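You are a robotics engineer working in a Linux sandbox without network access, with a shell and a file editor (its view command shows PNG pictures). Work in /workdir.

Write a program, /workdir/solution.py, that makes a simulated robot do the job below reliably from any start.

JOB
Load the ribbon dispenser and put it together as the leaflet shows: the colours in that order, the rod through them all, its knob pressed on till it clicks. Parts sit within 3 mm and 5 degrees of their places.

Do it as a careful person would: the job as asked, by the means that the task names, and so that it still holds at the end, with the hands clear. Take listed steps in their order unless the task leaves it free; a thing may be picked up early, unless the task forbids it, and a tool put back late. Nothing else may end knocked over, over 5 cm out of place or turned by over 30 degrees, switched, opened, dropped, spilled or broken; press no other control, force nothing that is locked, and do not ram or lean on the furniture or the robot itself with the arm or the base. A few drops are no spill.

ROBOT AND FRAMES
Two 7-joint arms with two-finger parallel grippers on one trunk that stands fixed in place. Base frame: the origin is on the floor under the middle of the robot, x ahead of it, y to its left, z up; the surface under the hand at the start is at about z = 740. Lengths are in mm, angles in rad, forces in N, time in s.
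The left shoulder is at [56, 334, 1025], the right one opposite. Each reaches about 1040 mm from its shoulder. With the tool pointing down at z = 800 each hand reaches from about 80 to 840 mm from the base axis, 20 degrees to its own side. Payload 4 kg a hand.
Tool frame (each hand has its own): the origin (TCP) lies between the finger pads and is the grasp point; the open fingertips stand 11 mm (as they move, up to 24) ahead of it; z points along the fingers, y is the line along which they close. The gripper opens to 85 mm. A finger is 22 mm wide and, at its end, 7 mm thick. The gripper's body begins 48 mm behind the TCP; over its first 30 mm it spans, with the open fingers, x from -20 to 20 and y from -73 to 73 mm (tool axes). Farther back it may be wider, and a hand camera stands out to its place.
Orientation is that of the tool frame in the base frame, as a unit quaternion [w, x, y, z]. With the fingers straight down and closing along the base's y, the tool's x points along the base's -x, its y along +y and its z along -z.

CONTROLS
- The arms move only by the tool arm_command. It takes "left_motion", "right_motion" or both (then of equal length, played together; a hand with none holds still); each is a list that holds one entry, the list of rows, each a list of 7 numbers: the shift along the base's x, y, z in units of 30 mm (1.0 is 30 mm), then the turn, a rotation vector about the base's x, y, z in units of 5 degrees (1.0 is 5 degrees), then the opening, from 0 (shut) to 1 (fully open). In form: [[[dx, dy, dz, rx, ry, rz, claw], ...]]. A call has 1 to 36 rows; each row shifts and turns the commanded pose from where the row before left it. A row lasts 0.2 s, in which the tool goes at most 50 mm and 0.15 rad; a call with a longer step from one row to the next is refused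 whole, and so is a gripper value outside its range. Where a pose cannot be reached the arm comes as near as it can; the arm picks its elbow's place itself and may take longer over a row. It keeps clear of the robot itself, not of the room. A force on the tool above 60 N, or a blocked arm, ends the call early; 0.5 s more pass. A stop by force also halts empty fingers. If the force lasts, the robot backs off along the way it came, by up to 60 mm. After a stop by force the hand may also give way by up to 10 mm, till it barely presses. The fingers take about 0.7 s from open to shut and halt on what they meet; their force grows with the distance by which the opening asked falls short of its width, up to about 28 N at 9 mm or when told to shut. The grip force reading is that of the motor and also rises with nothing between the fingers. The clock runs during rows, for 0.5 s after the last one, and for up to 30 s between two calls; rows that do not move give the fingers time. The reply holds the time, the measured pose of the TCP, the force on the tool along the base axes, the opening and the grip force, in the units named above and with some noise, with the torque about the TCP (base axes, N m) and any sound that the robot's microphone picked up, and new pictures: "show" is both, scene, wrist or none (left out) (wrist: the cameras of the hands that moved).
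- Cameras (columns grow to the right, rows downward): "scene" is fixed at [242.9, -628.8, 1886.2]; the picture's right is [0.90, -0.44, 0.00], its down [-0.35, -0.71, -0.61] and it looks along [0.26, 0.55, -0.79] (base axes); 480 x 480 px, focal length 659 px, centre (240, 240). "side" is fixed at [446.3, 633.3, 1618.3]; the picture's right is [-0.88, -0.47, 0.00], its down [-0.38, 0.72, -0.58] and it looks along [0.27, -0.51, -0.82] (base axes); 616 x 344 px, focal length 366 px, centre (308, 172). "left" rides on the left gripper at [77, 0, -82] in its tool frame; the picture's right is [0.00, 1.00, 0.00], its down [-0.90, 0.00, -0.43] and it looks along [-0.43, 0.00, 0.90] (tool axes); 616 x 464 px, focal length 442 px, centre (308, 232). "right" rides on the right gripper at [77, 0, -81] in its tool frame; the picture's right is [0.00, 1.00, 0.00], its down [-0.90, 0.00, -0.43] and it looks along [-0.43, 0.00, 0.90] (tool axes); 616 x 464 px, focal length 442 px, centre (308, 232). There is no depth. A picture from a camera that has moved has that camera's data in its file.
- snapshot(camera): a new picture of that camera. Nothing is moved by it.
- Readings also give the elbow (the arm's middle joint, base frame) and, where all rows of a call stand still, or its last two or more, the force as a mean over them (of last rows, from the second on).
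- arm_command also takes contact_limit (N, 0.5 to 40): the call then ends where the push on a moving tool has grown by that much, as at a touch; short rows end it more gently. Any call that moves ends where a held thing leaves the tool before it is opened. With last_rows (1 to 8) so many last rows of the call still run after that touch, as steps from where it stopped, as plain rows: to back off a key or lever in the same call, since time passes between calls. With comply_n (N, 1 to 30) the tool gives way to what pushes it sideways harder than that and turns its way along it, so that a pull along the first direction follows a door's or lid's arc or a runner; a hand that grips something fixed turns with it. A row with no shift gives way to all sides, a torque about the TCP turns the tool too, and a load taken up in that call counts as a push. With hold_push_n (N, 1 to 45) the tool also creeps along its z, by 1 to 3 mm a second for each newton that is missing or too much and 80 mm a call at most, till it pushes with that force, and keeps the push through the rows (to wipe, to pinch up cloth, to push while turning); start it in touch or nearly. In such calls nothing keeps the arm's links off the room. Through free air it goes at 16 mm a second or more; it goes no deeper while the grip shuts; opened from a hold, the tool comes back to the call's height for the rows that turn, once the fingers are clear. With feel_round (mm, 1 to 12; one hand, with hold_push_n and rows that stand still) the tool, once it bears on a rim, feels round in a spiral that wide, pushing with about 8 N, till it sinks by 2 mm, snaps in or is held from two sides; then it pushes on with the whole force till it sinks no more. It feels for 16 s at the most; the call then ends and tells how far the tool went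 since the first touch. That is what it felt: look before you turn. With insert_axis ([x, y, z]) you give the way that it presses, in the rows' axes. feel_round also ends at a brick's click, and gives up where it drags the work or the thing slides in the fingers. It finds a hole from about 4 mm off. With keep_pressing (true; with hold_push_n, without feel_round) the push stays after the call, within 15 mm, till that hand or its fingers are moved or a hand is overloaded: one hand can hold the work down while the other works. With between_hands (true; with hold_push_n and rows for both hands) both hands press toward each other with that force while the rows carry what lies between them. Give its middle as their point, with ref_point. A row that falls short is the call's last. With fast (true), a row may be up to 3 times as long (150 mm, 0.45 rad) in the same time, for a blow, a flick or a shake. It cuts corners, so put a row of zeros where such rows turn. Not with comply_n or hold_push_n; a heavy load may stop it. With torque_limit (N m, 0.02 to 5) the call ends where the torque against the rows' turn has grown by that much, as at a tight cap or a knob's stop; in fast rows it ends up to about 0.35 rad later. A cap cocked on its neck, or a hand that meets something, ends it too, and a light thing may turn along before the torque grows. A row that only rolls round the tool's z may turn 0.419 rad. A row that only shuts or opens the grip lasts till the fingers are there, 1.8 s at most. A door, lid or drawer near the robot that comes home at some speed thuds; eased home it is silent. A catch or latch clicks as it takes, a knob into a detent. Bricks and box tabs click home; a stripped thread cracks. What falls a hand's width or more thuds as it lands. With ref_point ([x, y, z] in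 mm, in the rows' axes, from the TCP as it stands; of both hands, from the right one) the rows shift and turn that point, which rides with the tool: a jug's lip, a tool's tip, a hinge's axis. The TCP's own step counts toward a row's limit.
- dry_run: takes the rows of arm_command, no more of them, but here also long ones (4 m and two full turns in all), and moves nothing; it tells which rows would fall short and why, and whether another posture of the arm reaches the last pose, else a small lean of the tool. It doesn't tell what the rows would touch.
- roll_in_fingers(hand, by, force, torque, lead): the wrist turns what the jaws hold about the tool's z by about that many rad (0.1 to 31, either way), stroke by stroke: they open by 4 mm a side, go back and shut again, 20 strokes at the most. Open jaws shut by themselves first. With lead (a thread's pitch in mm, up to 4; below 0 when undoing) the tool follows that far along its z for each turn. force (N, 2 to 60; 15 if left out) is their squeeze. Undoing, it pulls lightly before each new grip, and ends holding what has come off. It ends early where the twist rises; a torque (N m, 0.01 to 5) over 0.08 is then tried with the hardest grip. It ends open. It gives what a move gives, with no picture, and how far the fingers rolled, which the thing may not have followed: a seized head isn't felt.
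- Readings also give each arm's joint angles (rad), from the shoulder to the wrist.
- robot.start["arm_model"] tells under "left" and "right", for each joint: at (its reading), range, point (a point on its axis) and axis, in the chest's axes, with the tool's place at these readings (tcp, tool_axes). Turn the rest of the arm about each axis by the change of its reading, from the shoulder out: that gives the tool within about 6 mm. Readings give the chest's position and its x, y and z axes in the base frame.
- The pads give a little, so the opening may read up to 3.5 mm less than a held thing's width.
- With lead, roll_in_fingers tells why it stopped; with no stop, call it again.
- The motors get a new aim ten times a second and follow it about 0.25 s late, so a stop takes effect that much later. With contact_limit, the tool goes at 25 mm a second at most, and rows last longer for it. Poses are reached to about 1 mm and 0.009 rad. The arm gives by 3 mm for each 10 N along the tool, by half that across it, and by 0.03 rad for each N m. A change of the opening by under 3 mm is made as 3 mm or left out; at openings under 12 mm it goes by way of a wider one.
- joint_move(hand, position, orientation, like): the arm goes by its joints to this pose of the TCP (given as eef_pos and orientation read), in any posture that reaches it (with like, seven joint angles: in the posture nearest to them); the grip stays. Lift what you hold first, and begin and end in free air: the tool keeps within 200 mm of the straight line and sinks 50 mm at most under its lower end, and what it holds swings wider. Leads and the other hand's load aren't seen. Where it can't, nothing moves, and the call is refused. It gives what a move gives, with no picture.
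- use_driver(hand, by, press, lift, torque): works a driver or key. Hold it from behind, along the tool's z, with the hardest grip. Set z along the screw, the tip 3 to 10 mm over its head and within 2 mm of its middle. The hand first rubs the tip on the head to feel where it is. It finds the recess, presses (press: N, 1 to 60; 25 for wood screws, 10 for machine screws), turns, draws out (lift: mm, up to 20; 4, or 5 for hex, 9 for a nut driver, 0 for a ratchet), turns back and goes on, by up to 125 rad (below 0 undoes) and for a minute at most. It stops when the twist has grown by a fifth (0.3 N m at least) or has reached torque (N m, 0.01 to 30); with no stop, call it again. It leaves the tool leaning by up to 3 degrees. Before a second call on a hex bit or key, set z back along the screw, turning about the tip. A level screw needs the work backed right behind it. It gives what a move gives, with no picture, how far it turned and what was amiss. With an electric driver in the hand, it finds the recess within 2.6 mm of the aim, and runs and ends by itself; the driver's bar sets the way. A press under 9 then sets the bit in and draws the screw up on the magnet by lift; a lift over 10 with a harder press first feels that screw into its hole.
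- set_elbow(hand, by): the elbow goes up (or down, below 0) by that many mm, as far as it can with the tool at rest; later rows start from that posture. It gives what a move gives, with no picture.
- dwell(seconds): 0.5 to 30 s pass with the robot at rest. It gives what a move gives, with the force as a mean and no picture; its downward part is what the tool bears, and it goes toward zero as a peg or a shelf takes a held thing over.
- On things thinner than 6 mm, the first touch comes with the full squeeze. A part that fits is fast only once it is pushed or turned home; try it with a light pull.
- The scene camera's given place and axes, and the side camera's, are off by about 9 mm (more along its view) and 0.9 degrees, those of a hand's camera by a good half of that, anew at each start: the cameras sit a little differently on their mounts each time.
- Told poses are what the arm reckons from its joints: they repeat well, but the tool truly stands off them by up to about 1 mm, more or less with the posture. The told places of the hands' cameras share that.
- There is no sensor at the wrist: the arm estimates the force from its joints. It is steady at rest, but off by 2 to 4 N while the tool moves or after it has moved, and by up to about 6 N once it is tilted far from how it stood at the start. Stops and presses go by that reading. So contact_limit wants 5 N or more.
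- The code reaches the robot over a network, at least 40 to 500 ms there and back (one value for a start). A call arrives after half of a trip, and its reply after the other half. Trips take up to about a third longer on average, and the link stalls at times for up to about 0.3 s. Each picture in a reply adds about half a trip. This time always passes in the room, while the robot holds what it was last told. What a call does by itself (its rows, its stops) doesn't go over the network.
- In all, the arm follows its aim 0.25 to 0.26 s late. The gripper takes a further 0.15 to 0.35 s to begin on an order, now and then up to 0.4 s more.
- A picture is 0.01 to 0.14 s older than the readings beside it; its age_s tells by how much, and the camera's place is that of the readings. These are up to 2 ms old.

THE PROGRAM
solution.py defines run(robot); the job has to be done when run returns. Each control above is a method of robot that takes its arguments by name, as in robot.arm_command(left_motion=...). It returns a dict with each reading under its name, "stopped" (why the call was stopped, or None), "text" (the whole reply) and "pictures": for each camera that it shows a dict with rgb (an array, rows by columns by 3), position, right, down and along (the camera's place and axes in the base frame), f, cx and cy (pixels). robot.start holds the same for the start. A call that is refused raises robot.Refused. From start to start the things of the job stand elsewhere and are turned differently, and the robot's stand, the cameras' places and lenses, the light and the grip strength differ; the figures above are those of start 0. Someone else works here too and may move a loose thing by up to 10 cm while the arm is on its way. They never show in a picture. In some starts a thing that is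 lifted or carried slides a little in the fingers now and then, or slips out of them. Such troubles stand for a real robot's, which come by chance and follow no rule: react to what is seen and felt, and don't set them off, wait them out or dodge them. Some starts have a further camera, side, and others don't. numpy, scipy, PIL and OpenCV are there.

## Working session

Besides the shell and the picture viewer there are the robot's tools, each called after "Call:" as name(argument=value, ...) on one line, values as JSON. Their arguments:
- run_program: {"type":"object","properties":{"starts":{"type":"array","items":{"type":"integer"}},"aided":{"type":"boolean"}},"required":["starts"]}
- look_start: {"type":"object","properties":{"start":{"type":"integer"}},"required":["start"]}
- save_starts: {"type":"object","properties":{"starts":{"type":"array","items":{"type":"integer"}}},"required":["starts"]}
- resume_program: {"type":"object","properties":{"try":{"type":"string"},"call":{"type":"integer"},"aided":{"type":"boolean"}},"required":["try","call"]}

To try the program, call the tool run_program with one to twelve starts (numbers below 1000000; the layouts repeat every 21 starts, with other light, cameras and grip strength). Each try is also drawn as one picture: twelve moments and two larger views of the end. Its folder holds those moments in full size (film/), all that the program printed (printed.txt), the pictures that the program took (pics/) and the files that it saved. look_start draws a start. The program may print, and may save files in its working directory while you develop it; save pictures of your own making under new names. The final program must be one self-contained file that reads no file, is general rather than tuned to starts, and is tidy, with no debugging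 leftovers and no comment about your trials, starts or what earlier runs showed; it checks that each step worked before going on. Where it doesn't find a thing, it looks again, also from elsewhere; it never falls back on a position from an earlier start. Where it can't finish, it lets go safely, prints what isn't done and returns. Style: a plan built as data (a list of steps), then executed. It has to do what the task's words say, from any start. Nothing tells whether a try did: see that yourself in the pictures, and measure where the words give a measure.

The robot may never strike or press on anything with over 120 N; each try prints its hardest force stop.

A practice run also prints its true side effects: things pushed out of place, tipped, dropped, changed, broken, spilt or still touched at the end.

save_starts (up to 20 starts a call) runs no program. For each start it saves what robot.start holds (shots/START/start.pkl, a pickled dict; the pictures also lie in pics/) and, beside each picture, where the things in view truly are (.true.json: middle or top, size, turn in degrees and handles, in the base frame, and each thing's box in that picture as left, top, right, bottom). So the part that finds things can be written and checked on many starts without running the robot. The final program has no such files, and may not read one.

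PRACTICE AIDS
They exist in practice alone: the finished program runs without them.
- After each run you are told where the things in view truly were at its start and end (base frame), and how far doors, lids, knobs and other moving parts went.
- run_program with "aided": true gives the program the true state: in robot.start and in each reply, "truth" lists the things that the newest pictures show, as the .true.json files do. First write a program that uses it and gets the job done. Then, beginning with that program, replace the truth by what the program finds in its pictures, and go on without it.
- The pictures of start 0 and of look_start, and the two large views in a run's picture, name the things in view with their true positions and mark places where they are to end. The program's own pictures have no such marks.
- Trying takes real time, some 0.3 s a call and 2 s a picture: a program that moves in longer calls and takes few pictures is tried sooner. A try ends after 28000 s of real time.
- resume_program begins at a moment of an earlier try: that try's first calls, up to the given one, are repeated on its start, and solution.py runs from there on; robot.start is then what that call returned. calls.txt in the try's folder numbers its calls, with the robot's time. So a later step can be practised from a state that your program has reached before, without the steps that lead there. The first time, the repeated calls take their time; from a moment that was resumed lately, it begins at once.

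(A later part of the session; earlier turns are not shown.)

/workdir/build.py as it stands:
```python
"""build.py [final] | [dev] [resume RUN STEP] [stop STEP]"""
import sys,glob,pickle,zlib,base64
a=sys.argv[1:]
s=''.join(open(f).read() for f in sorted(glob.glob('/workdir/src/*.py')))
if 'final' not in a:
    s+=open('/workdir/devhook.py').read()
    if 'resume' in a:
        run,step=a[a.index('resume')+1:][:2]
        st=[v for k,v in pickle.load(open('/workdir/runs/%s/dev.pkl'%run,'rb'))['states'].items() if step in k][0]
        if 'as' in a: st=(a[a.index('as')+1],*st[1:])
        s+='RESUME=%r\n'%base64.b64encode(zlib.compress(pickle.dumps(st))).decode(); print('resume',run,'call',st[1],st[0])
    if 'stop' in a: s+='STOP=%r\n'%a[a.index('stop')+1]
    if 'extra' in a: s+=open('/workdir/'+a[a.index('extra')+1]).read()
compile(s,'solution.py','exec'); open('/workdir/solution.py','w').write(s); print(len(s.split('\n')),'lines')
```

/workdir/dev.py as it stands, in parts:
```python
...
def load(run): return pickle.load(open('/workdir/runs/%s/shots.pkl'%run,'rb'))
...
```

```bash
cd /workdir && sed -n 1,330p src/f_job.py
```

```text
# ---------------------------------------------------------------- the job

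STATIONS = [np.array((x, y)) for x in (680, 450, 860) for y in (-480, -240, 50, 330, 560)]   # between them they show the table
TILES, WITHIN_TILE = grid(140, 140), grid(70, 4)                                        # between them they cover a view
FREE = 2            # a hindrance of this depth may be no more than the error of a fit
OVER_FAR_HOLE = (0, HALF_LENGTH, AXLE + 22)
OVER_REELS = 56     # fingertips at a groove stay this high, clear of the reels


class Job:
    def __init__(self, robot):
        self.left, self.right = self.hands = Hand(robot, "left"), Hand(robot, "right")
        self.parts = parts = make_parts()
        self.board, self.rack, self.frame = parts["board"], parts["rack"], parts["frame"]
        self.reels = [part for part in parts.values() if part.hue is not None]
        self.lost = None        # the part to look for before going on
        self.bench = None       # where the frame is to stand for the work
        self.spare = None       # a free spot behind it
        self.rack_home = None   # where the rack stood before it was drawn near
        self.failures = []      # the tool's poses at which picking up or laying down failed, since it last worked
        self.clicked = False    # whether the knob has latched

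    # ---- looking

    def settle(self):
        """Let the parts follow what they are on."""
        for part in self.parts.values():
            if part.on:
                part.pose = part.on.pose @ part.berth

    def screens(self, part, pose=None):
        """The things that may stand in the way of a look at this one, where it is or at the pose."""
        self.settle()
        pose = part.pose if pose is None else pose
        return [other for other in self.parts.values() if other is not part and distance(other.pose, pose) < 300]

    def depths(self, part, points):
        """How deep each point lies in or under the table and the things other than the part."""
        middle = points.mean(0)
        covers = [2000 * other.cover(points, middle + 2000 * Z) for other in self.screens(part, shift(middle))]
        return np.max([TABLE - points[:, 2], *covers], axis=0)

    def use(self, hand):
        """Give one hand the room to work."""
        other = self.other(hand)
        if distance(other.tool, other.rest) > 20:
            other.travel(other.rest)
        return hand

    def other(self, hand):
        return self.left if hand is self.right else self.right

    def eye_near(self, spot):
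        """The empty hand that is nearer to the spot."""
        return self.use(min(self.hands, key=lambda hand: (bool(hand.load), -hand.side * spot[1])))

    def overviews(self, part):
        """Spots with a view of each: first where the part was last seen, then all over the table."""
        last = part.pose[:2, 3].copy()
        for spot in [last, *sorted(STATIONS, key=lambda station: np.linalg.norm(station - last))]:
            with suppress(Trouble):
                yield spot, self.eye_near(spot).look_at((*spot, TABLE), 420)

    def find_base(self, base):
        """Search for the frame or a holder, along with what is on it."""
        laden = Body(Shape())
        laden.shape.include(base.shape, 0 * X)
        for part in self.parts.values():
            if part.on is base:
                laden.shape.include(part.shape, part.berth[:3, 3])
        yaws = heading(base.pose) + steps(70, 2)
        for spot, view in self.overviews(base):
            poses = [flat(*(spot + tile[:2]), TABLE, yaw) for tile, yaw in product(TILES, yaws)]
            found = fit_best([view], laden, search([view], laden.shape, poses, WITHIN_TILE, 4), RESTING, needed=0.55)
            if found and view.shows(laden.pose[None, :3, 3], []).all():
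                base.pose = flat(*laden.pose[:2, 3], TABLE, heading(laden.pose))
                self.settle()
                return view
        raise Trouble("is nowhere to be seen", base)

    def is_likely(self, part, trial, views):
        """Whether a trial fit puts the part where its colour shows, it has room, and something bears it on both sides."""
        surface = np.vstack([part.shape.points, part.shape.paint])
        points = place(trial.pose, surface)
        borne = surface[self.depths(part, points - 10 * Z) > 0, 1] - part.shape.middle[1]
        return (any(part.has_colour(*colour_of(view, trial, self.screens(part, trial.pose))) for view in views)
                and np.mean(self.depths(part, points) > 6) < 0.15 and any(borne < 15) and any(borne > -15))

    def make_out(self, part, views, pose, shifts, needed):
        """Fit a part that may lie askew near the pose; tells whether some likely fit is good enough."""
        poses, measure = tumbles(part.shape, pose, part.play), with_colour(views, part.has_colour)
        trials = [Body(part.shape, guess) for guess in [pose, *search(views, part.shape, poses, shifts, 14, 5, measure)]]
        for trial in trials:
            fit(views, trial, LOOSE, self.screens(part, trial.pose))
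        likely = [trial for trial in trials if trial.match >= needed and self.is_likely(part, trial, views)]
        if likely:
            best = max(likely, key=lambda trial: trial.seen * (trial.match - 0.4))
            part.pose, part.match = best.pose, best.match
            across, _, up = part.pose[2, :3]
            if abs(up) < 0.14 * abs(across):    # the pictures tell little of a slight roll
                part.pose = part.pose @ about(shift(part.shape.middle), turn(Y, -np.degrees(np.arctan(up / across))))
            part.level_pivot()
        return bool(likely)

    def confirm(self, part):
        """Whether two closer views show the part at about its pose; then it takes the pose that they show."""
        middle = place(part.pose, part.shape.middle)
        with suppress(Trouble):
            views = self.eye_near(middle).look_twice(middle, (44, 8), 45)
            self.see_frame(views)
            track(views, part, LOOSE, self.screens(part), span=24, rise=40, needed=0.3)
            return self.make_out(part, views, part.pose, grid(7, 2.3, 7), 0.6)
        return False

    def sightings(self, part):
        """Poses that the part may have, each with its match: where it was, in its places, and lying anywhere."""
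        known = [part.pose, part.holder.pose @ part.home, self.frame.pose @ part.seat]
        yaws = heading(part.pose) + steps(180, min(12, part.turn_step(5)))
        for spot, view in self.overviews(part):
            poses = known + [flat(*(spot + tile[:2]), TABLE + 4, yaw) @ rest for tile, yaw, rest in product(TILES, yaws, part.rests)]
            for pose in search([view], part.shape, poses, WITHIN_TILE, 4, 40, with_colour([view], part.has_colour)):
                nearer = 30 * unit(view.camera[:3, 3] - pose[:3, 3])
                if self.make_out(part, [view], pose, np.vstack([grid(36, 4), grid(36, 4) + nearer]), 0.5) and self.confirm(part):
                    yield part.pose, part.match

    def find_part(self, part):
        """Search for a loose part till a sighting leaves no doubt, or else take the best one."""
        at_home, part.on = part.on is part.holder, None
        if at_home:
            self.find_base(part.holder)
        best = part.pose, 0
        for sighting in self.sightings(part):
            best = max(best, sighting, key=lambda each: each[1])
            if best[1] > 0.74:
                break
        part.pose, match = best
        if not match:
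            raise Trouble("is nowhere to be seen", part)
        part.level_pivot()
        self.note_seat(part)

    def see_frame(self, views):
        """Refit the frame on the table.  Two views also tell its height as that camera has it."""
        frame = self.frame
        frame.pose = flat(*frame.pose[:2, 3], TABLE, heading(frame.pose))
        found = track(views[:1], frame, RESTING, self.screens(frame))
        if found and views[1:]:
            fit(views, frame, slack(4, 0.01), self.screens(frame))
        return found

    def need_frame(self, views):
        if not self.see_frame(views):
            raise Trouble("is not where it was", self.frame)

    def see_load(self, hand, views, freedom=HELD):
        """Refit the held part, which may have slid in the fingers."""
        part = hand.load
        part.pose = hand.tool @ hand.hold
        screens = [Body(finger_solids(round(hand.width)), hand.tool), *self.screens(part)]
        if not any(track(views, part, freedom, screens, span, swing, 5 * (len(views) - 1), part.twists, match)
                   for span, swing, match in ((12, 4, 0.7), (20, 30, 0.55))):
            raise Trouble("is not in the fingers as it should be", part)
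        hand.note_hold()

    def watch(self, hand, eye=None):
        """Refit the frame and the part that is held near it."""
        views = [(eye or hand).view()]
        self.need_frame(views)
        self.see_load(hand, views)

    def sight(self, hand, point):
        """Refit the frame and the held part from two places of the other hand's camera, around a point in the frame."""
        views = self.other(hand).look_twice(place(self.frame.pose, point))
        self.need_frame(views)
        self.see_load(hand, views, SIGHTED)

    def note_seat(self, part):
        """Note, and tell, whether the part as last seen sits in its place in the frame."""
        errors = [inv(self.frame.pose @ part.seat) @ part.pose @ spin for spin in part.spins]
        sits = any(np.linalg.norm(place(error - SAME, part.shape.ends), axis=1).max() < 2.8
                   and np.linalg.norm(rotation(error)) < 4.5 for error in errors)
        part.on = self.frame if sits and (self.clicked or part.name != "knob") else None
        return bool(part.on)

    def check(self, part, views, freedom=LOOSE, ways=(SAME,)):
        """Make sure that the part sits in its place in the frame."""
        self.need_frame(views)
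        part.pose, part.pivot = self.frame.pose @ part.seat, SAME
        if not (track(views, part, freedom, self.screens(part), span=4, swing=2, ways=ways, needed=0.5) and self.note_seat(part)):
            raise Trouble("does not sit in its place", part, in_sight=freedom is ON_AXLE and part.match > 0.7)

    def check_end(self, part, hand):
        """Look down on the hand's own end of the frame, to make sure that the rod's head or its knob is right home."""
        view = hand.look_at(place(self.frame.pose, (0, HALF_LENGTH * hand.side, AXLE)), 240)
        self.check(part, [view], ON_AXLE, [shift(out * hand.side * Y) for out in range(0, 40, 6)])

    # ---- handling

    def hindrance(self, part, tool, width):
        """How deep the hand would dip into the table or another thing at this grip; more if it has failed before."""
        points = place(tool, np.vstack([hand_points(width), hand_points(width + part.margin)]))
        failures = sum(distance(tool, pose) < 8 and np.linalg.norm(rotation(inv(tool) @ pose)) < 12 for pose in self.failures)
        return max(self.depths(part, points).max(), FREE) + 10 * failures

    def choose_grip(self, part, hands, grips, moved=SAME):
        """The least hindrance, and the hand, pose of the part and grip that have it, of those from above and within reach."""
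        poses = sorted((moved @ part.pose @ spin for spin in part.spins), key=lambda pose: -round(pose[2, 2], 3))
        best = np.inf, None, None, None
        for pose, grip, hand in product(poses, grips, hands):
            if part.handed and hand is self.right:
                grip = MIRROR @ grip @ MIRROR
            tool = pose @ grip
            if best[0] > FREE and not hand.load and hand.comes_down_to(tool):
                best = min(best, (self.hindrance(part, tool, part.width(grip)), hand, pose, grip), key=lambda choice: choice[0])
        return best

    def pick(self, part, hands, grips=None):
        """Look at the part from just above, grip it and give the hand that has it."""
        for hand in hands:
            if hand.load is part:
                return self.use(hand)
        _, hand, pose, grip = self.choose_grip(part, hands, grips or part.grips)
        if not hand:
            raise Trouble("cannot be gripped where it lies", part)
        if self.other(hand).load is not part:
            self.use(hand)
        width = part.width(grip)
        self.failures.append(pose @ grip)
        hand.travel(backed(pose @ grip, HOVER), opening=width + part.margin)
        view, seen = hand.view(), Body(part.shape, pose)
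        seen.level_pivot()
        if not track([view], seen, RESTING, self.screens(part), ways=part.leans if part.on else [SAME], needed=0.45):
            raise Trouble("is not where it was", part)
        part.on, part.pose, goal = None, seen.pose, seen.pose @ grip
        plunge = shift(0, 0, 9 * part.is_edge_grip(grip))
        if hand.move(backed(goal, 50), goal @ plunge, pace=8, contact_limit=8):
            if (inv(goal) @ hand.tool)[2, 3] < -4:
                raise Trouble("is not free to be gripped", part)
            hand.move(hand.aim @ shift(0, 0, fingertip(hand.claw) - fingertip(width)))
        hand.take(part, grip)
        hand.makeshift = grips is part.spare_grips
        self.failures.clear()
        return hand

    def lay_out(self, part):
        """Take a part as it comes and lay it on the mat, turned so that it can be taken as it needs to be."""
        hand = self.pick(part, self.hands[::-1], part.spare_grips)
        self.lay_down(hand)
        if not track([hand.view()], part, RESTING, span=25):
            raise Trouble("is not on the mat", part)

    def way_out(self, part, hand, start, press):
        """The shortest clear way over the table to where the pressed part can be gripped; None if there is none."""
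        def is_clear(pose):
            core = place(pose, 0.85 * part.shape.points + 0.15 * part.shape.middle) + Z
            return hand.reaches(pose @ press) and max(self.hindrance(part, pose @ press, 0), *self.depths(part, core)) <= FREE

        ways = [turn(Z, heading(start) + angle)[:3, 1] for angle in range(0, 360, 15)]
        for length in range(20, 240, 20):
            ways = [way for way in ways if is_clear(shift(length * way) @ start)]
            for way in ways:
                if self.choose_grip(part, self.hands, part.grips, shift(length * way))[0] <= FREE:
                    return shift((length + 8) * way)
        return None

    def drag_clear(self, part):
        """Press on a plate that lies hemmed in and draw it into the open; tells whether there was a way to."""
        _, hand, pose, press = self.choose_grip(part, self.hands, part.presses)
        way = hand and self.way_out(part, hand, pose, press)
        if way is None:
            return False
        self.use(hand).travel(backed(pose @ press, 25), opening=0)
        hand.move(shift(-6 * Z) @ pose @ press, pace=4, contact_limit=7)
        hand.move(way @ hand.aim, pace=6, hold_push_n=8)
        hand.move(shift(HOVER * Z) @ hand.aim)
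        part.pose = way @ part.pose
        return True

    def fetch(self, part, *hands):
        """Take a part by a grip that suits its place in the frame, by way of the mat if it lies wrong for that."""
        holders = [hand for hand in self.hands if hand.load is part]
        lies_wrong = any(hand.makeshift for hand in holders)
        if not (holders or part.on):
            proper, spare = self.choose_grip(part, hands, part.grips)[0], self.choose_grip(part, self.hands, part.spare_grips)[0]
            dragged = min(proper, spare) > FREE and self.drag_clear(part)
            lies_wrong = not dragged and proper > spare + FREE
        if lies_wrong:
            self.lay_out(part)
        return self.pick(part, hands)

    def hand_over(self, giver):
        """Tilt a plate that is held by its edges toward the other hand, which takes it by its faces."""
        tilted = shift(self.spare[0, 3] + 80, 0, TABLE + 150) @ turn(X, -45 * giver.side) @ UPRIGHT
        self.carry(self.use(giver), tilted @ giver.hold, TABLE + 110)
        taker = self.pick(giver.load, [self.other(giver)], giver.load.grips[:1])
        giver.release()
        giver.move(giver.aim @ shift(-HOVER * Z))
        taker.note_hold()
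        return self.use(taker)

    def choose_rest(self, hand):
        """A pose for the held part on the mat: free and within reach, the hand upright, as near as can be to the spare spot."""
        part, choices = hand.load, []
        for rest, x, y, yaw in product(part.rests, (0, 60), steps(60, 60), steps(180, 30)):
            goal = self.spare @ flat(x, y, 0, yaw) @ shift(place(rest, part.shape.middle) * [-1, -1, 0]) @ rest
            tool = goal @ inv(hand.hold)
            if hand.comes_down_to(tool):
                hindrance = self.hindrance(part, tool, hand.width) + max(self.depths(part, place(goal, part.shape.points)).max(), FREE)
                choices.append((hindrance + 40 * tool[2, 2] + (x + abs(y) + abs(yaw)) / 60, goal))
        if not choices:
            raise Trouble("cannot be laid down", part)
        return min(choices, key=lambda choice: choice[0])[1]

    def lay_down(self, hand):
        """Set the held part on the free spot of the mat, and ease the fingers off it."""
        part = hand.load
        goal = self.choose_rest(hand)
        self.failures.append(goal @ inv(hand.hold))
        self.carry(hand, shift(12 * Z) @ goal, goal[2, 3] + 100)
        self.put(hand, shift(-1.5 * Z) @ goal)
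        hand.move(opening=hand.width + 4, pause=5, pressing=True)
        self.leave(hand)
        self.failures.clear()
        part.pose = goal
        part.level_pivot()

    def carry(self, hand, goal, height):
        """Bring the held part to the goal, lifted so that its origin passes at the height."""
        back, pose = inv(hand.hold), hand.load.pose
        hand.move(raised(pose, height) @ back, pace=15)
```

```bash
cd /workdir && sed -n 331,620p src/f_job.py; cat devhook.py; cat score.py
```

```text
        hand.move(raised(goal, height) @ back, goal @ back, pace=30)

    def line_up(self, hand, goal, point=None):
        """Hold the part at a pose in the frame, going by its own camera, or by the other one around the point."""
        for _ in range(3):
            if point is None:
                self.watch(hand)
            else:
                self.sight(hand, point)
            before = hand.aim
            hand.move(self.frame.pose @ goal @ inv(hand.hold), pace=10)
            if distance(before, hand.aim) < 5 and np.linalg.norm(rotation(inv(before) @ hand.aim)) < 1.5:
                return

    def put(self, hand, goal, pace=4):
        """Move the held part to the goal, or till it touches; gives what is left of the way."""
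        hand.move(goal @ inv(hand.hold), pace=pace, contact_limit=7)
        return distance(hand.load.pose, goal)

    def ease_in(self, hand, goal, eye=None):
        """Lower the held part to a pose in the frame.  Where it catches, sway it under a light push till it drops in.

        A long part that catches at one end tips in the fingers unfelt, so the eye looks at it.
        """
        part, frame = hand.load, self.frame
        for size in (0, 3, 5, 7):
            self.put(hand, frame.pose @ goal)
            if size:
                pushed = shift(-Z) @ hand.aim
                ways = [side * size * axis for axis in frame.pose[:3, :2].T for side in (1, -1, 0)]
                hand.move(pushed, *[shift(way) @ pushed for way in ways], pace=1.5, pressing=True)
                self.put(hand, frame.pose @ goal)
            if eye:
                self.watch(hand, eye)
            if np.max(place(inv(frame.pose @ goal) @ part.pose, part.shape.ends)[:, 2]) < 3:
                return
        hand.move(shift(30 * Z) @ hand.aim, pace=8)
        raise Trouble("caught on the way down", part)

    def feel_in(self, hand, goal, run_up, offsets):
        """Bring the held part to a pose in the frame, with one offset after the other; tells whether it got there."""
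        for offset in offsets:
            pose = self.frame.pose @ goal @ offset
            hand.move(pose @ shift(run_up) @ inv(hand.hold), pace=6)
            if self.put(hand, pose, pace=3) < 3.5:
                return True
        return False

    def leave(self, hand):
        hand.release()
        hand.move(shift(HOVER * Z) @ hand.aim)

    def draw_off(self, hand, goal, nose=0):
        """If the held part's nose is at the frame's axle, draw it back to a pose in the frame; tells whether it was."""
        part = hand.load
        x, y, z = place(inv(self.frame.pose @ goal) @ part.pose, nose * Y) - nose * Y
        on_axle = np.hypot(x, z) < 8
        if on_axle:
            hand.move(shift(-y * part.pose[:3, 1]) @ hand.aim, pace=8)
        return on_axle

    def brace(self, hand, point, lean=-12, depth=17):
        """Set the side of the shut fingers against a point at the hand's own end of the frame."""
        goal = self.frame.pose @ aim(point, 90 * hand.side, lean, depth, -14)
        hand.travel(shift(20 * hand.side * self.frame.pose[:3, 1]) @ goal, opening=0)
        hand.move(goal, pace=5, contact_limit=10)

    def stand_off(self, hand):
        hand.move(shift(15 * hand.side * self.frame.pose[:3, 1]) @ hand.aim, contact_limit=20)
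        hand.move(shift(HOVER * Z) @ hand.aim)

    # ---- getting ready

    def ready_hand(self, hand):
        hand.unwind()
        views = [hand.look_at((x + np.random.uniform(-30, 30), y * hand.side, TABLE), 420) for x, y in ((620, 220), (660, 380))]
        mount = find_mount(views)
        hand.travel(hand.rest)
        if mount is None:
            raise Trouble(f"the {hand.name} camera does not show its fingers clearly")
        hand.mount = mount

    def survey(self):
        self.find_base(self.board)
        view = self.find_base(self.rack)
        hues = np.nan_to_num([colour_of(view, reel, self.reels)[0] for reel in self.reels], nan=170)
        homes, gaps = [reel.home for reel in self.reels], [hue_gap(hues, reel.hue) ** 2 for reel in self.reels]
        for reel, stand in zip(self.reels, linear_sum_assignment(gaps)[1]):
            reel.home = homes[stand]
        self.find_base(self.frame)
        rack_side = place(self.rack.pose, self.rack.shape.corners)[:, 1].min()
        board_side = place(self.board.pose, self.board.shape.corners)[:, 1].max()
        self.bench = flat(min(500, self.board.pose[0, 3] - 210), min(0, rack_side - 160), TABLE)
        self.spare = flat(self.bench[0, 3] + 120, min(20, (rack_side + board_side) / 2), TABLE)

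    def fetch_frame(self):
        hand = self.pick(self.frame, self.hands)
        self.carry(hand, shift(8 * Z) @ self.bench, TABLE + 30)
        self.put(hand, shift(-3 * Z) @ self.bench)
        self.leave(hand)
        self.need_frame([self.eye_near(self.bench[:3, 3]).look_at(place(self.bench, 40 * Z), 260)])
        if distance(self.frame.pose, self.bench) > 15:
            raise Trouble("the frame is not on the mat")

    # ---- the reels and the rod

    def load_reel(self, reel):
        hand = self.fetch(reel, self.left)
        above = shift(52 * Z) @ reel.seat
        self.carry(hand, self.frame.pose @ above, TABLE + PEG_TOP + REEL_RADIUS + 8)
        self.line_up(hand, above)
        self.ease_in(hand, shift(Z) @ reel.seat)
        self.leave(hand)
        self.check(reel, [hand.view()])

    def thread_rod(self, rod):
        height = TABLE + (56 if rod.on else 100)
        hand = self.fetch(rod, self.right)
        outside = shift(-(ROD_LENGTH + 22) * Y) @ rod.seat
        start = self.frame.pose @ outside
        if not self.draw_off(hand, outside, ROD_LENGTH):
            self.carry(hand, shift(rod.pose[0, 3] - start[0, 3], 0, 16) @ start, height)
            self.carry(hand, start, TABLE + 56)
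        self.line_up(hand, outside, (0, -HALF_LENGTH, AXLE))
        self.brace(self.left, OVER_FAR_HOLE)
        through = all(map(self.feed_rod, (ROD_LENGTH + 4, 215, 125, 33))) and self.enter_far_wall()
        if through:
            self.leave(hand)
        else:
            self.draw_off(hand, outside, ROD_LENGTH)
        self.stand_off(self.left)
        if not through:
            raise Trouble("the rod caught on its way through")
        self.check_end(rod, hand)

    def feed_rod(self, out):
        """Slide the held rod on till so much of it is left outside; tells whether it got there."""
        hand, at_wall = self.right, (0, min(out, ROD_LENGTH), 0)
        goal = place(self.frame.pose @ shift(0, -out, -0.4) @ hand.load.seat, at_wall)
        hand.move(shift(goal - place(hand.load.pose, at_wall)) @ hand.aim, pace=4, contact_limit=8)
        return np.linalg.norm(goal - place(hand.load.pose, at_wall)) < 8

    def enter_far_wall(self):
        """Try for the far hole, with the rod's tip straight ahead and then a little to each side."""
        hand, hold = self.right, self.right.hold
        for axis in (0 * X, *Shape.spokes(Y, 6), *(1.8 * Shape.spokes(Y, 5))):
            hand.hold = hold @ turn(axis, 0.5)
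            hand.move(self.frame.pose @ shift(-33 * Y) @ hand.load.seat @ inv(hand.hold), pace=4)
            if axis.any():      # the miss before has made the bracing hand give way
                self.stand_off(self.left)
                self.brace(self.left, OVER_FAR_HOLE)
            if self.feed_rod(-3):
                return True
        return False

    # ---- the knob

    def press_knob(self, knob):
        frame, hand = self.frame, self.fetch(knob, self.left)
        self.draw_off(hand, shift(20 * Y) @ knob.seat)
        self.carry(hand, frame.pose @ shift(0, 10, 95) @ knob.seat, TABLE + 135)
        self.watch(hand)
        hand.move(*[frame.pose @ shift(0, 20, z) @ knob.seat @ inv(hand.hold) for z in (30, 0.5)], pace=12)
        self.brace(self.right, (0, -HALF_LENGTH - 20, AXLE))
        offsets = [shift(x, 0, z) for x, z in ((0, 0.5), (0, 3), (0, -2), (2.5, 0.5), (-2.5, 0.5))]
        if self.feel_in(hand, shift(Y) @ knob.seat, 17 * Y, offsets):
            self.squeeze()
            hand.release()
            if not self.clicked:
                self.stand_off(hand)
                self.brace(hand, (0, HALF_LENGTH + 22, AXLE), 0, 5)
                self.squeeze()
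        for each in self.hands:
            self.stand_off(each)
        if not self.clicked:
            raise Trouble("did not click", knob)
        self.check_end(knob, hand)

    def close_hands(self, ways):
        """Move both hands at once, each toward the other by its way."""
        moves = {hand: -way * hand.side * self.frame.pose[:3, 1] for hand, way in zip(self.hands, ways)}
        count = int(np.abs(ways).max() // 2) + 1
        rows = {f"{hand.name}_motion": [[[*move / count / 30, 0, 0, 0, 0]] * count + [[0] * 7] * 2] for hand, move in moves.items()}
        reply = self.left.robot.arm_command(**rows, show="none")
        for hand, move in moves.items():
            hand.reply = reply
            hand.aim = hand.tool if reply["stopped"] else shift(move) @ hand.aim
        return reply

    def squeeze(self):
        """Press the rod and its knob together between the hands, harder and harder till it clicks."""
        along, gap = self.frame.pose[:3, 1], np.inf
        for _ in range(22):
            reply = self.close_hands((2, 2))
            self.clicked = any(sound in reply["text"] for sound in ("snap", "click"))
            push, last, gap = self.left.read("wrist_force") @ along, gap, distance(self.left.tool, self.right.tool)
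            if self.clicked or reply["stopped"] or push > 44 or (push > 12 and last - gap > 3):
                break
        self.close_hands([hand.side * (hand.aim - hand.tool)[:3, 3] @ along for hand in self.hands])

    # ---- the plates and the lid

    def slot_plate(self, plate):
        hand = self.fetch(plate, *self.hands[::1 if plate.holder is self.rack else -1])
        if hand.width > plate.widths[0]:
            hand = self.hand_over(hand)
        eye, over = self.other(hand), shift((WALL_TOP - FLOOR) * Z) @ plate.seat
        self.carry(hand, self.frame.pose @ shift(15 * Z) @ over, TABLE + PEG_TOP + 12)
        self.line_up(hand, shift(15 * Z) @ over, (plate.seat[0, 3], 150 * eye.side, WALL_TOP))
        self.ease_in(hand, shift(-7 * Z) @ over, eye)
        tips = place(plate.seat @ inv(hand.hold), [(11 * side, 0, 25) for side in SIDES])[:, 2].min()
        self.put(hand, self.frame.pose @ shift(max(OVER_REELS - tips, 1) * Z) @ plate.seat)
        hand.move(opening=12, pause=5, pressing=True)
        hand.forget_load()
        hand.move(shift(HOVER * Z) @ hand.aim, pace=15)
        self.check(plate, [eye.view()], IN_GROOVES)

    def slide_rack(self, goal):
        """Draw the rack over the table by one of its empty stands."""
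        rack = self.rack
        hand = self.pick(rack, [self.left])
        hand.move(shift((goal - rack.pose)[:3, 3] * [1, 1, 0]) @ hand.aim, pace=8)
        self.leave(hand)
        view = hand.look_at(rack.pose[:3, 3], 380)
        if not track([view], rack, RESTING, self.screens(rack)) or distance(rack.pose, goal) > 12:
            raise Trouble("did not follow the hand", rack)
        rack.pose = flat(*rack.pose[:2, 3], TABLE, heading(rack.pose))
        self.settle()

    def draw_rack_near(self):
        panel = self.parts["panel"]
        if self.rack_home is None:
            self.rack_home = self.rack.pose
        for way in range(0, 200, 10):
            if self.left.reaches(shift(-way, 0, HOVER) @ panel.pose @ panel.grips[0]):
                return way and self.slide_rack(shift(-(way + 40) * X) @ self.rack.pose)

    def put_rack_back(self):
        if distance(self.rack.pose, self.rack_home) > 8:
            self.slide_rack(self.rack_home)

    def put_lid_on(self, lid):
        hand = self.fetch(lid, self.right)
        above = shift(55 * Z) @ lid.seat
        self.carry(hand, self.frame.pose @ above, TABLE + PEG_TOP + 20)
        self.line_up(hand, above, (0, 170, WALL_TOP + 25))
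        swings = [about(shift(PEG * Y), turn(Z, angle)) for angle in (0, 0.7, -0.7, 1.4, -1.4)]
        offsets = [*swings, *[shift(2.2 * way) @ swing for swing, way in product(swings[:3], (X, -X, Y, -Y))]]
        if not self.feel_in(hand, shift(-1.5 * Z) @ lid.seat, 13 * Z, offsets):
            hand.move(shift(30 * Z) @ hand.aim, pace=8)
            raise Trouble("did not find the pegs", lid)
        self.leave(hand)
        self.check(lid, self.use(self.left).look_twice(place(self.frame.pose, (0, 30, WALL_TOP)), (-8, 44)), SIGHTED)

    # ---- after a trouble, and at the end

    def lift_hands(self):
        for hand in self.hands:
            if not hand.load:
                hand.move(raised(hand.aim, CLEAR), pressing=True)

    def recover(self, let_go):
        """Look for what was lost, and bring the frame back to the mat if it has strayed while empty."""
        part, frame = self.lost, self.frame
        self.lift_hands()
        for hand in self.hands:
            if let_go and part and hand.load is part:
                self.lay_down(self.use(hand))
        if part and not any(hand.load is part for hand in self.hands):
            find = self.find_part if part.holder else self.find_base
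            find(part)
        self.lost = None
        if part is frame and self.bench is not None and not any(reel.on is frame for reel in self.reels):
            if distance(frame.pose, self.bench) > 15 or abs(heading(frame.pose)) > 6:
                self.fetch_frame()

    def finish(self):
        """Set down whatever is still held, and take the hands clear."""
        self.lift_hands()
        for hand in self.hands:
            if hand.load in (self.frame, self.rack):
                self.leave(hand)
            elif hand.load:
                self.lay_down(self.use(hand))
        for hand in self.hands:
            hand.travel(hand.rest)




# ================= development hook (not part of the final program)
import time as _t, pickle as _p, traceback as _tb, zlib as _z, base64 as _b
np.set_printoptions(suppress=True,linewidth=220,precision=2)
_NAMES={}; _LOG=[]; _N=dict(calls=0,pics=0,clock=0); _PICS=[]
def log(*a): _LOG.append(' '.join(str(x) for x in a))
class _Rec:
    def __init__(s,r): s.r=r; s.start=r.start; s.Refused=r.Refused
    def __getattr__(s,n):
        f=getattr(s.r,n)
        def call(**k):
            r=f(**k); _N['calls']+=1
            if n=='snapshot':
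                _N['pics']+=1
                if r.get('truth'): _N['truth']=r['truth']
                return r
            _N['clock']=r.get('clock',0)
            extra=[l for l in r['text'].split('\n') if not l.startswith(('left','right','chest','clock')) and l.strip() and not l.startswith('stops so')]
            for h in ('left','right'):
                if h+'_motion' in k or k.get('hand')==h:
                    rows=np.array(k[h+'_motion'][0]) if h+'_motion' in k else np.zeros((0,7))
                    log('    c%d t%.0f %s n%d d%s r%s'%(_N['calls'],_N['clock'],h[0],len(rows),(rows[:,:3].sum(0)*30).round(1),(rows[:,3:6].sum(0)*5).round(1)),'@',r[h+'_eef_pos'],'F',r[h+'_wrist_force'],'T',r[h+'_torque'],'o',r[h+'_opening'],'J',np.round(r[h+'_joint angles'],1)[[0,1,2,4,6]].tolist(),{a:b for a,b in k.items() if not a.endswith('motion') and a not in ('show','like','orientation','position','hand')} or '',[e[:150] for e in extra] or '')
            return r
        return call
_fit_best=fit_best
def fit_best(views,body,guesses,freedom,screens=(),needed=0.6,doubt=0):
    old=body.pose; ok=_fit_best(views,body,guesses,freedom,screens,needed,doubt); body.name=getattr(body,'name',None) or _NAMES.get(id(body.shape),'?')
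    d=inv(old)@body.pose if old is not None and body.pose is not None else SAME
    log('  fit p%d'%_N['pics'],getattr(body,'name','?'),'OK' if ok else 'FAIL','m%.2f n%d'%(body.match,body.seen),show(body.pose) if body.pose is not None else None,'moved',show(d))
    for v in views:
        if body.pose is not None: v.drawn=[b for b in getattr(v,'drawn',[]) if b[0] is not body]+[(body,body.pose,[Body(s.shape,s.pose) for s in screens])]
    return ok
_view=Hand.view; _last=[]
def _flush(keep=0):
    for n,v,rec in _last[:max(0,len(_last)-keep)]:
        im=v.raw[...,::-1].copy()
        for b,pose,scr in getattr(v,'drawn',[]):
            t=Trace(v,Body(b.shape,pose),[Body(b.shape,pose),*scr,*v.fingers],3)
            if len(t.points):
                gap,w,_=t.pull(v,pose,0.8)
                for p,g,ww in zip(t.start.round().astype(int),gap,w): im[p[1],p[0]]=(255,255,0) if abs(g)<1.2 and ww>0 else (255,0,255)
        cv2.imwrite('f%03d.jpg'%n,im,[cv2.IMWRITE_JPEG_QUALITY,95])
        rec['white']=v.white; _PICS.append((n,rec,v.opening,v.mount,[(getattr(b,'name','?'),pose) for b,pose,_ in getattr(v,'drawn',[])]))
    del _last[:max(0,len(_last)-keep)]
_View=View
class View(_View):
    def __init__(s,picture,*a): _View.__init__(s,picture,*a); s.opening,s.mount=a; s.raw=np.asarray(picture['rgb']); s.rec={k:x for k,x in picture.items() if k!='rgb'}
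def _v(self):
    if _N['pics']>MAXPICS: raise RuntimeError('too many pictures')
    _flush(1); v=_view(self); log('  view p%d'%_N['pics'],self.name[0],'bias',self.bias,'off aim',np.r_[(v.tool-self.aim)[:3,3],rotation(v.tool@inv(self.aim))]); _last.append((_N['pics'],v,v.rec)); return v
Hand.view=_v
def _state(job):
    parts={n:{k:v for k,v in p.__dict__.items() if k in ('pose','pivot','home')}|dict(on=p.on and p.on.name) for n,p in job.parts.items()}
    hands=[({k:v for k,v in h.__dict__.items() if k in ('aim','claw','bias','mount','whites','hold','width','makeshift')},h.load and h.load.name) for h in job.hands]
    return dict(parts=parts,hands=hands,lost=job.lost and job.lost.name,job={k:v for k,v in job.__dict__.items() if isinstance(v,(np.ndarray,float,int))})
def _restore(job,st):
    allp=job.parts
    for n,d in st['parts'].items(): allp[n].__dict__.update(d); allp[n].on=allp.get(d['on'])
    for h,(d,l) in zip(job.hands,st['hands']): h.__dict__.update(d); h.load=allp[l] if l else None
    job.__dict__.update(st['job']); job.lost=allp.get(st.get('lost'))
_make_plan=make_plan; _STATES={}; MAXPICS=170; RESUME=None; STOP=None
def make_plan(job):
    plan=_make_plan(job); _NAMES.update({id(p.shape):p.name for p in job.parts.values()})
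    if RESUME:
        name,calls,st=_p.loads(_z.decompress(_b.b64decode(RESUME))); _restore(job,st); _N['calls']=calls
        plan=plan[[name.split('#')[0] in s[0] for s in plan].index(True):]
        if '#' in name: _N['recover']=True
    if STOP: plan=plan[:[STOP in s[0] for s in plan].index(True)+1]
    def wrap(name,f):
        def g(*a):
            log('== %s (call %d, t%.0f)'%(name,_N['calls'],_N['clock'])); _STATES.setdefault(name,(name,_N['calls'],_state(job))); _N['step']=name
            if _N.pop('recover',0): raise Trouble('resumed')
            try: return f(*a)
            except Trouble as e:
                log('!! TROUBLE',e); print('[p%d c%d]'%(_N['pics'],_N['calls']),end=' '); raise
        return g
    return [(s[0],wrap(s[0],s[1]),*s[2:]) for s in plan]
_mo=Job.make_out
def _mo2(job,part,views,pose,shifts,needed):
    ok=_mo(job,part,views,pose,shifts,needed); b=Body(part.shape,part.pose if ok else pose); fit(views,b,slack(0.01,0.01),job.screens(part,b.pose))
    log('  out p%d'%_N['pics'],part.name,'OK' if ok else 'FAIL','m%.2f n%d'%(b.match,b.seen),'mid',place(b.pose,b.shape.middle).round(),'z-row',b.pose[2,:3],'yaw %.0f'%heading(b.pose))
    for v in views:
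        if ok: v.drawn=[x for x in getattr(v,'drawn',[]) if x[0] is not part]+[(part,part.pose,[])]
    return ok
Job.make_out=_mo2
_recover=Job.recover
def _rc(job,let_go):
    name='%s#%d'%(_N['step'],_N['calls']); log('== recover',name); _STATES.setdefault(name,(name,_N['calls'],_state(job)))
    try: _recover(job,let_go)
    except Trouble as e: log('!! TROUBLE',e); print('[rec p%d c%d]'%(_N['pics'],_N['calls']),end=' '); raise
Job.recover=_rc
_run=run
def run(robot):
    t=_t.time()
    try: _run(_Rec(robot))
    except Exception as e: log(_tb.format_exc()); print('EXC',repr(e)[:200])
    finally:
        _flush(); open('log.txt','w').write('\n'.join(_LOG)); _p.dump(dict(states=_STATES,pics=_PICS),open('dev.pkl','wb'))
        print('calls %d pics %d clock %.0f real %.0f'%(_N['calls'],_N['pics'],_N['clock'],_t.time()-t))
def show(pose): return np.r_[pose[:3,3],rotation(pose)]

# forced drops for practice: DROPS={start-independent list}
DROPS=[]
_carry=Job.carry
def _c(job,hand,goal,height):
    part=hand.load
    for d in DROPS:
        if d[0] in part.name:
            d[2]-=1
            if d[2]>=0: continue
            DROPS.remove(d); share=d[1]
            back,pose=inv(hand.hold),part.pose
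            poses=[hand.aim,*hand.path(hand.aim,raised(pose,height)@back,15)]; n=len(poses)
            poses+=hand.path(poses[-1],raised(goal,height)@back,30)
            k=int(n*(1+share)) if share<0 else n+int(share*(len(poses)-n-1))
            rows=[np.r_[(b-a)[:3,3]/30,rotation(b@inv(a))/5,0 if i<k-2 else min(1,(hand.width+12)/85)].tolist() for i,(a,b) in enumerate(pairwise(poses[:k+2]))]
            hand.reply=hand.robot.arm_command(**{hand.name+'_motion':[rows[:36]]},show='none'); hand.aim=hand.tool; part.pose=hand.tool@hand.hold
            log('FORCED DROP',part.name,share); hand.claw=0
            raise Trouble('was dropped on purpose at %.2f'%share,hand.forget_load())
    return _carry(job,hand,goal,height)
Job.carry=_c
"""score.py RUNPREFIX: short per-run digest of the logs (low matches, unwinds, long steps)"""
import sys,glob,re
for d in sorted(glob.glob('/workdir/runs/%s*'%sys.argv[1]),key=lambda d:int(d.split('start')[-1])):
    L=open(d+'/log.txt').read().split('\n'); low=[]; unw=0; step=''; extra=[]
    for l in L:
        if l.startswith('=='): step=l[3:].split(' (')[0]
        m=re.match(r'  fit (p\d+) (.*?) (OK|FAIL) m([\d.]+) n(\d+).*moved \[(.*)\]',l)
        if m:
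            mv=[float(x) for x in m[6].split()]
            big=m[2]!='?' and 'recover' not in step and (max(map(abs,mv[:3]))>5 or max(map(abs,mv[3:]))>3)
            if float(m[4])<0.66 or big: low.append('%s %s %s%s'%(m[1],m[2],m[4],' mv%s'%[round(x) for x in mv] if big else ''))
        if ' n0 d' in l: unw+=1
        for w in re.findall(r'heard: [^\'"]*',l):
            if 'snap' not in w: extra.append(l.split()[0]+' '+w[:40])
    print(d.split('/')[-1],'unwinds',unw-2,'|','; '.join(low),'|',extra)
```

```bash
cd /workdir && python build.py final && ls && ls shots | tr '\n' ' ' && ls shots/0 shots/0/* | head -30 && (python -m pyflakes solution.py || true) && awk '{ if (length($0)>120) n++; if (length($0)>130) m++ } END {print n, m}' solution.py && ls runs | tail -12
```

```text
1588 lines
C
L
build.py
dev.py
devhook.py
devtools.py
ed.py
leaf.py
montage.py
old
pics
runs
score.py
shots
solution.py
src
src_023
src_024
src_027
src_030
src_031
src_036
start0
stats.py
sv.py
t1.py
t10.py
t11.py
t12.py
t13.py
t14.py
t15.py
t2.py
t3.py
t4.py
t5.py
t6.py
t7.py
t8.py
t9.py
t_col.py
t_find.py
t_grips.py
t_w.py
tab.py
v
x.py
x1.py
x2.py
x3.py
x_leaf.py
0 1 10 11 12 13 14 15 16 17 18 19 2 3 4 5 6 7 8 9 shots/0/start.pkl

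shots/0:
pics
start.pkl

shots/0/pics:
000_left.json
000_left.png
000_left.true.json
000_right.json
000_right.png
000_right.true.json
000_scene.json
000_scene.png
000_scene.true.json
000_side.json
000_side.png
000_side.true.json
28 4
039_start19
040_start19
041_start1
041_start2
041_start4
041_start5
041_start6
041_start9
042_start1
042_start2
042_start5
042_start9
python3.13: No module named pyflakes
```

```bash
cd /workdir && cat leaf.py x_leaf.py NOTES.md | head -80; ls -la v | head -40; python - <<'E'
import json
d=json.load(open('shots/3/pics/000_scene.true.json'))
print(type(d)); 
for t in (d if isinstance(d,list) else d.get('things',d)): print(t)
E
```

```text
import json,glob,cv2,numpy as np,os
tiles=[]
for s in range(20):
    th={}
    for f in glob.glob(f'shots/{s}/pics/*.true.json'):
        for t in json.load(open(f))['things']: th[t['name']]=t
    bx=th['rod board']['centre'][0] if 'rod board' in th else th['reel rod']['centre'][0]+54
    cam='side' if os.path.exists(f'shots/{s}/pics/000_side.png') else 'scene'
    for cam in ('scene',):
        c=json.load(open(f'shots/{s}/pics/000_{cam}.json')); im=cv2.imread(f'shots/{s}/pics/000_{cam}.png')
        xs=np.linspace(bx+400,bx+110,200); ys=np.linspace(260,-260,358)
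        P=np.stack([*np.meshgrid(xs,ys,indexing='ij'),np.full((200,358),740.)],-1)-np.array(c['position'])
        z=P@np.array(c['along']); u=P@np.array(c['right'])/z*c['f']+c['cx']; v=P@np.array(c['down'])/z*c['f']+c['cy']
        t=cv2.remap(im,np.float32(u),np.float32(v),cv2.INTER_CUBIC); cv2.putText(t,str(s),(2,14),0,0.5,(0,0,255)); tiles.append(t)
cv2.imwrite('v/a.png',np.vstack([np.hstack(tiles[i:i+4]) for i in range(0,20,4)]))
print(list(c))
_survey=Job.survey
def _sv(self):
    _survey(self)
    v=self.use(self.left).look_at((self.board.pose[0,3]+220,20,TABLE+110),330,0,60)
    cv2.imwrite('leaflet.jpg',v.raw[...,::-1])
Job.survey=_sv
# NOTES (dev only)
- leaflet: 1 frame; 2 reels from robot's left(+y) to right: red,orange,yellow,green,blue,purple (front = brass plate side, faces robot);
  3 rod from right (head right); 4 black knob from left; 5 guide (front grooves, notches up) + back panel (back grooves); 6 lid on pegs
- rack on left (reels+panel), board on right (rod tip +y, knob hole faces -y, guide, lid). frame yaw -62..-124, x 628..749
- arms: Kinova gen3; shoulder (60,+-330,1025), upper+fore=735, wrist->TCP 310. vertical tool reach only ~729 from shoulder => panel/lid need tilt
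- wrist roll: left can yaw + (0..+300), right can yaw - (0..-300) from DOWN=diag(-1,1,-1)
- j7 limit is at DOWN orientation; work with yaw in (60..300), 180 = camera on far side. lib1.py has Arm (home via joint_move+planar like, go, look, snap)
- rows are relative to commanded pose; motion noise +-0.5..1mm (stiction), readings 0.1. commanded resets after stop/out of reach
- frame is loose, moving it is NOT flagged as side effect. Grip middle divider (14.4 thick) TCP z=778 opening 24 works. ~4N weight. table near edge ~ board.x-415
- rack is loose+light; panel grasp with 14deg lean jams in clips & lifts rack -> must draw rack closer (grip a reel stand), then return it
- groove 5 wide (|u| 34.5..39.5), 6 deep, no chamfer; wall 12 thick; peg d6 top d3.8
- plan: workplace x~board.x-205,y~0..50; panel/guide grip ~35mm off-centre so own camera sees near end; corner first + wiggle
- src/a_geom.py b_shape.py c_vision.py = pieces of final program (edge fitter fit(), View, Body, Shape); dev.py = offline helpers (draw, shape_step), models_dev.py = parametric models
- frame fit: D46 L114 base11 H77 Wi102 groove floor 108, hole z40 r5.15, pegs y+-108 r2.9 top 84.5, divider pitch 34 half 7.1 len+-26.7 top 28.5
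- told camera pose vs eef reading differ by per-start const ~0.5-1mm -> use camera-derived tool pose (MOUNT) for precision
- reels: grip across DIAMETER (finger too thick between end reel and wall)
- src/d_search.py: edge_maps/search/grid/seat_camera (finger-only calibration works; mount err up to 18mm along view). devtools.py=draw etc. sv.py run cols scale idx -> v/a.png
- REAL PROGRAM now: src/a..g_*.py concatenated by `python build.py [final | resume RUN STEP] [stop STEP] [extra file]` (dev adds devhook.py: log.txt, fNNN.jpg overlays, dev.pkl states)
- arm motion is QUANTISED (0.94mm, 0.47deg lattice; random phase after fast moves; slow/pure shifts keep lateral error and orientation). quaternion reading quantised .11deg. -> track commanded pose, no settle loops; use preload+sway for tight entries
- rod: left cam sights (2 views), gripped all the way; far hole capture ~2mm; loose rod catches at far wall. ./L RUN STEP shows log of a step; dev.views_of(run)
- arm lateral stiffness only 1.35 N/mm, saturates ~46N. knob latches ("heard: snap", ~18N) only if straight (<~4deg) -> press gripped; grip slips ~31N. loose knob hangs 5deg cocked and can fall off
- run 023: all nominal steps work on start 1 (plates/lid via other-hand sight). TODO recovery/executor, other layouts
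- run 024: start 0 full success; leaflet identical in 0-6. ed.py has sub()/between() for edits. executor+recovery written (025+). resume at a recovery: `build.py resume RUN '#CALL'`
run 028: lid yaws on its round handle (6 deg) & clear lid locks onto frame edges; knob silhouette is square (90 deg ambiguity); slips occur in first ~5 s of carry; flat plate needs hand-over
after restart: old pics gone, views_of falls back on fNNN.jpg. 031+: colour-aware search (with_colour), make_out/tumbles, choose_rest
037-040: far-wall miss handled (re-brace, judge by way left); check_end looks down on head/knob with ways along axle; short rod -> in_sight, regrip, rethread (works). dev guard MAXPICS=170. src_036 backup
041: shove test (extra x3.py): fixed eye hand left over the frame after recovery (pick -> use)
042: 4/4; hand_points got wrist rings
total 19252
drwxr-xr-x  2 agent agent    4096 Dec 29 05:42 .
drwxr-xr-x 15 agent agent    4096 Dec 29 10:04 ..
-rw-r--r--  1 agent agent 1038161 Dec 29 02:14 a.png
-rw-r--r--  1 agent agent 2614651 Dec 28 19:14 b.png
-rw-r--r--  1 agent agent 2727595 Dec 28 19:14 c.png
-rw-r--r--  1 agent agent  354174 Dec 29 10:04 m.jpg
-rw-r--r--  1 agent agent 1560047 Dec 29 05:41 m.png
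-rw-r--r--  1 agent agent 4832261 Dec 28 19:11 m1.png
-rw-r--r--  1 agent agent 3205761 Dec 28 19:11 m2.png
-rw-r--r--  1 agent agent  330757 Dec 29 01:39 s_029_start22_64.png
-rw-r--r--  1 agent agent  319879 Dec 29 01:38 s_030_start0_46.png
-rw-r--r--  1 agent agent  292363 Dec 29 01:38 s_030_start1_33.png
-rw-r--r--  1 agent agent  321000 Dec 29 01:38 s_030_start1_60.png
-rw-r--r--  1 agent agent  359359 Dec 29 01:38 s_030_start3_45.png
-rw-r--r--  1 agent agent  337394 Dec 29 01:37 s_030_start3_50.png
-rw-r--r--  1 agent agent  270346 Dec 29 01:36 s_030_start4_64.png
-rw-r--r--  1 agent agent  237601 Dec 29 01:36 s_030_start5_42.png
-rw-r--r--  1 agent agent  246001 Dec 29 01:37 s_030_start5_43.png
-rw-r--r--  1 agent agent  307651 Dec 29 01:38 s_030_start6_17.png
-rw-r--r--  1 agent agent  309559 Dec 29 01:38 s_030_start7_37.png
<class 'dict'>
{'name': 'dispenser frame', 'centre': [703.0, 107.0, 782.0], 'size': [228.0, 92.0, 85.0], 'yaw': -71.0, 'tilt': 0, 'foot_top_z': [740.0, 825.0], 'box': [236, 194, 296, 303]}
{'name': 'ribbon reel', 'centre': [756.0, 447.0, 777.0], 'size': [57.0, 57.0, 18.0], 'yaw': -169.0, 'tilt': 90, 'foot_top_z': [748.0, 805.0], 'box': [126, 343, 165, 377]}
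{'name': 'ribbon reel', 'centre': [679.0, 365.0, 777.0], 'size': [57.0, 57.0, 18.0], 'yaw': -169.0, 'tilt': 90, 'foot_top_z': [748.0, 805.0], 'box': [196, 325, 234, 358]}
{'name': 'ribbon reel', 'centre': [769.0, 383.0, 777.0], 'size': [57.0, 57.0, 18.0], 'yaw': -169.0, 'tilt': 90, 'foot_top_z': [748.0, 805.0], 'box': [143, 313, 180, 345]}
{'name': 'ribbon reel', 'centre': [654.0, 493.0, 777.0], 'size': [57.0, 57.0, 18.0], 'yaw': -169.0, 'tilt': 90, 'foot_top_z': [748.0, 805.0], 'box': [166, 391, 208, 427]}
{'name': 'ribbon reel', 'centre': [744.0, 511.0, 777.0], 'size': [57.0, 57.0, 18.0], 'yaw': -169.0, 'tilt': 90, 'foot_top_z': [748.0, 805.0], 'box': [106, 376, 149, 412]}
{'name': 'ribbon reel', 'centre': [666.0, 429.0, 777.0], 'size': [57.0, 57.0, 18.0], 'yaw': -169.0, 'tilt': 90, 'foot_top_z': [748.0, 805.0], 'box': [182, 356, 222, 391]}
{'name': 'back panel', 'centre': [838.0, 463.0, 781.0], 'size': [213.0, 4.0, 66.0], 'yaw': -79.0, 'tilt': 0, 'foot_top_z': [748.0, 813.0], 'box': [56, 286, 128, 416]}
{'name': 'notched guide', 'centre': [755.0, -175.0, 766.0], 'size': [213.0, 4.0, 36.0], 'yaw': -90.0, 'tilt': 0, 'foot_top_z': [748.0, 784.0], 'box': [278, 148, 314, 197]}
{'name': 'reel rod', 'centre': [706.0, -175.0, 764.0], 'size': [22.0, 22.0, 261.0], 'yaw': 0.0, 'tilt': 90, 'foot_top_z': [752.0, 777.0], 'box': [295, 152, 339, 211]}
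{'name': 'dispenser lid', 'centre': [838.0, -175.0, 773.0], 'size': [228.0, 92.0, 26.0], 'yaw': -90.0, 'tilt': 0, 'foot_top_z': [760.0, 786.0], 'box': [227, 143, 300, 195]}
{'name': 'end knob', 'centre': [655.0, -175.0, 759.0], 'size': [22.0, 22.0, 20.0], 'yaw': 180.0, 'tilt': 90, 'foot_top_z': [748.0, 770.0], 'box': [331, 182, 343, 194]}
{'name': 'rod board', 'centre': [760.0, -175.0, 752.0], 'size': [280.0, 260.0, 25.0], 'yaw': -90.0, 'tilt': 0, 'foot_top_z': [740.0, 765.0], 'box': [219, 143, 364, 231]}
```

```bash
cd /workdir && python leaf.py && python -c "
import cv2; im=cv2.imread('v/a.png'); print(im.shape)"; ls runs/036_start20 | head -20; ls runs/036_start20/pics 2>/dev/null | head -3; ls runs | cut -d_ -f1 | sort | uniq -c | tr '\n' ' '
```

```text
['position', 'right', 'down', 'along', 'f', 'cx', 'cy', 'age_s']
(1000, 1432, 3)
calls.txt
dev.pkl
f001.jpg
f002.jpg
f003.jpg
f004.jpg
f005.jpg
f006.jpg
f007.jpg
f008.jpg
f009.jpg
f010.jpg
f011.jpg
f012.jpg
f013.jpg
f014.jpg
f015.jpg
f016.jpg
f017.jpg
f018.jpg
000_left.json
000_left.png
000_right.json
      1 002       1 003       1 004       1 005       6 006       1 007       1 008       1 009       1 010       1 011       1 012       1 013       1 014       1 015       1 016       1 017       1 018       1 019       1 020       1 021       1 022       1 023       6 024       3 025       1 026       8 027       9 028       3 029       8 030       6 031       6 032       6 033       1 034       1 035       8 036       1 037       1 038       1 039       1 040       6 041       4 042 
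```

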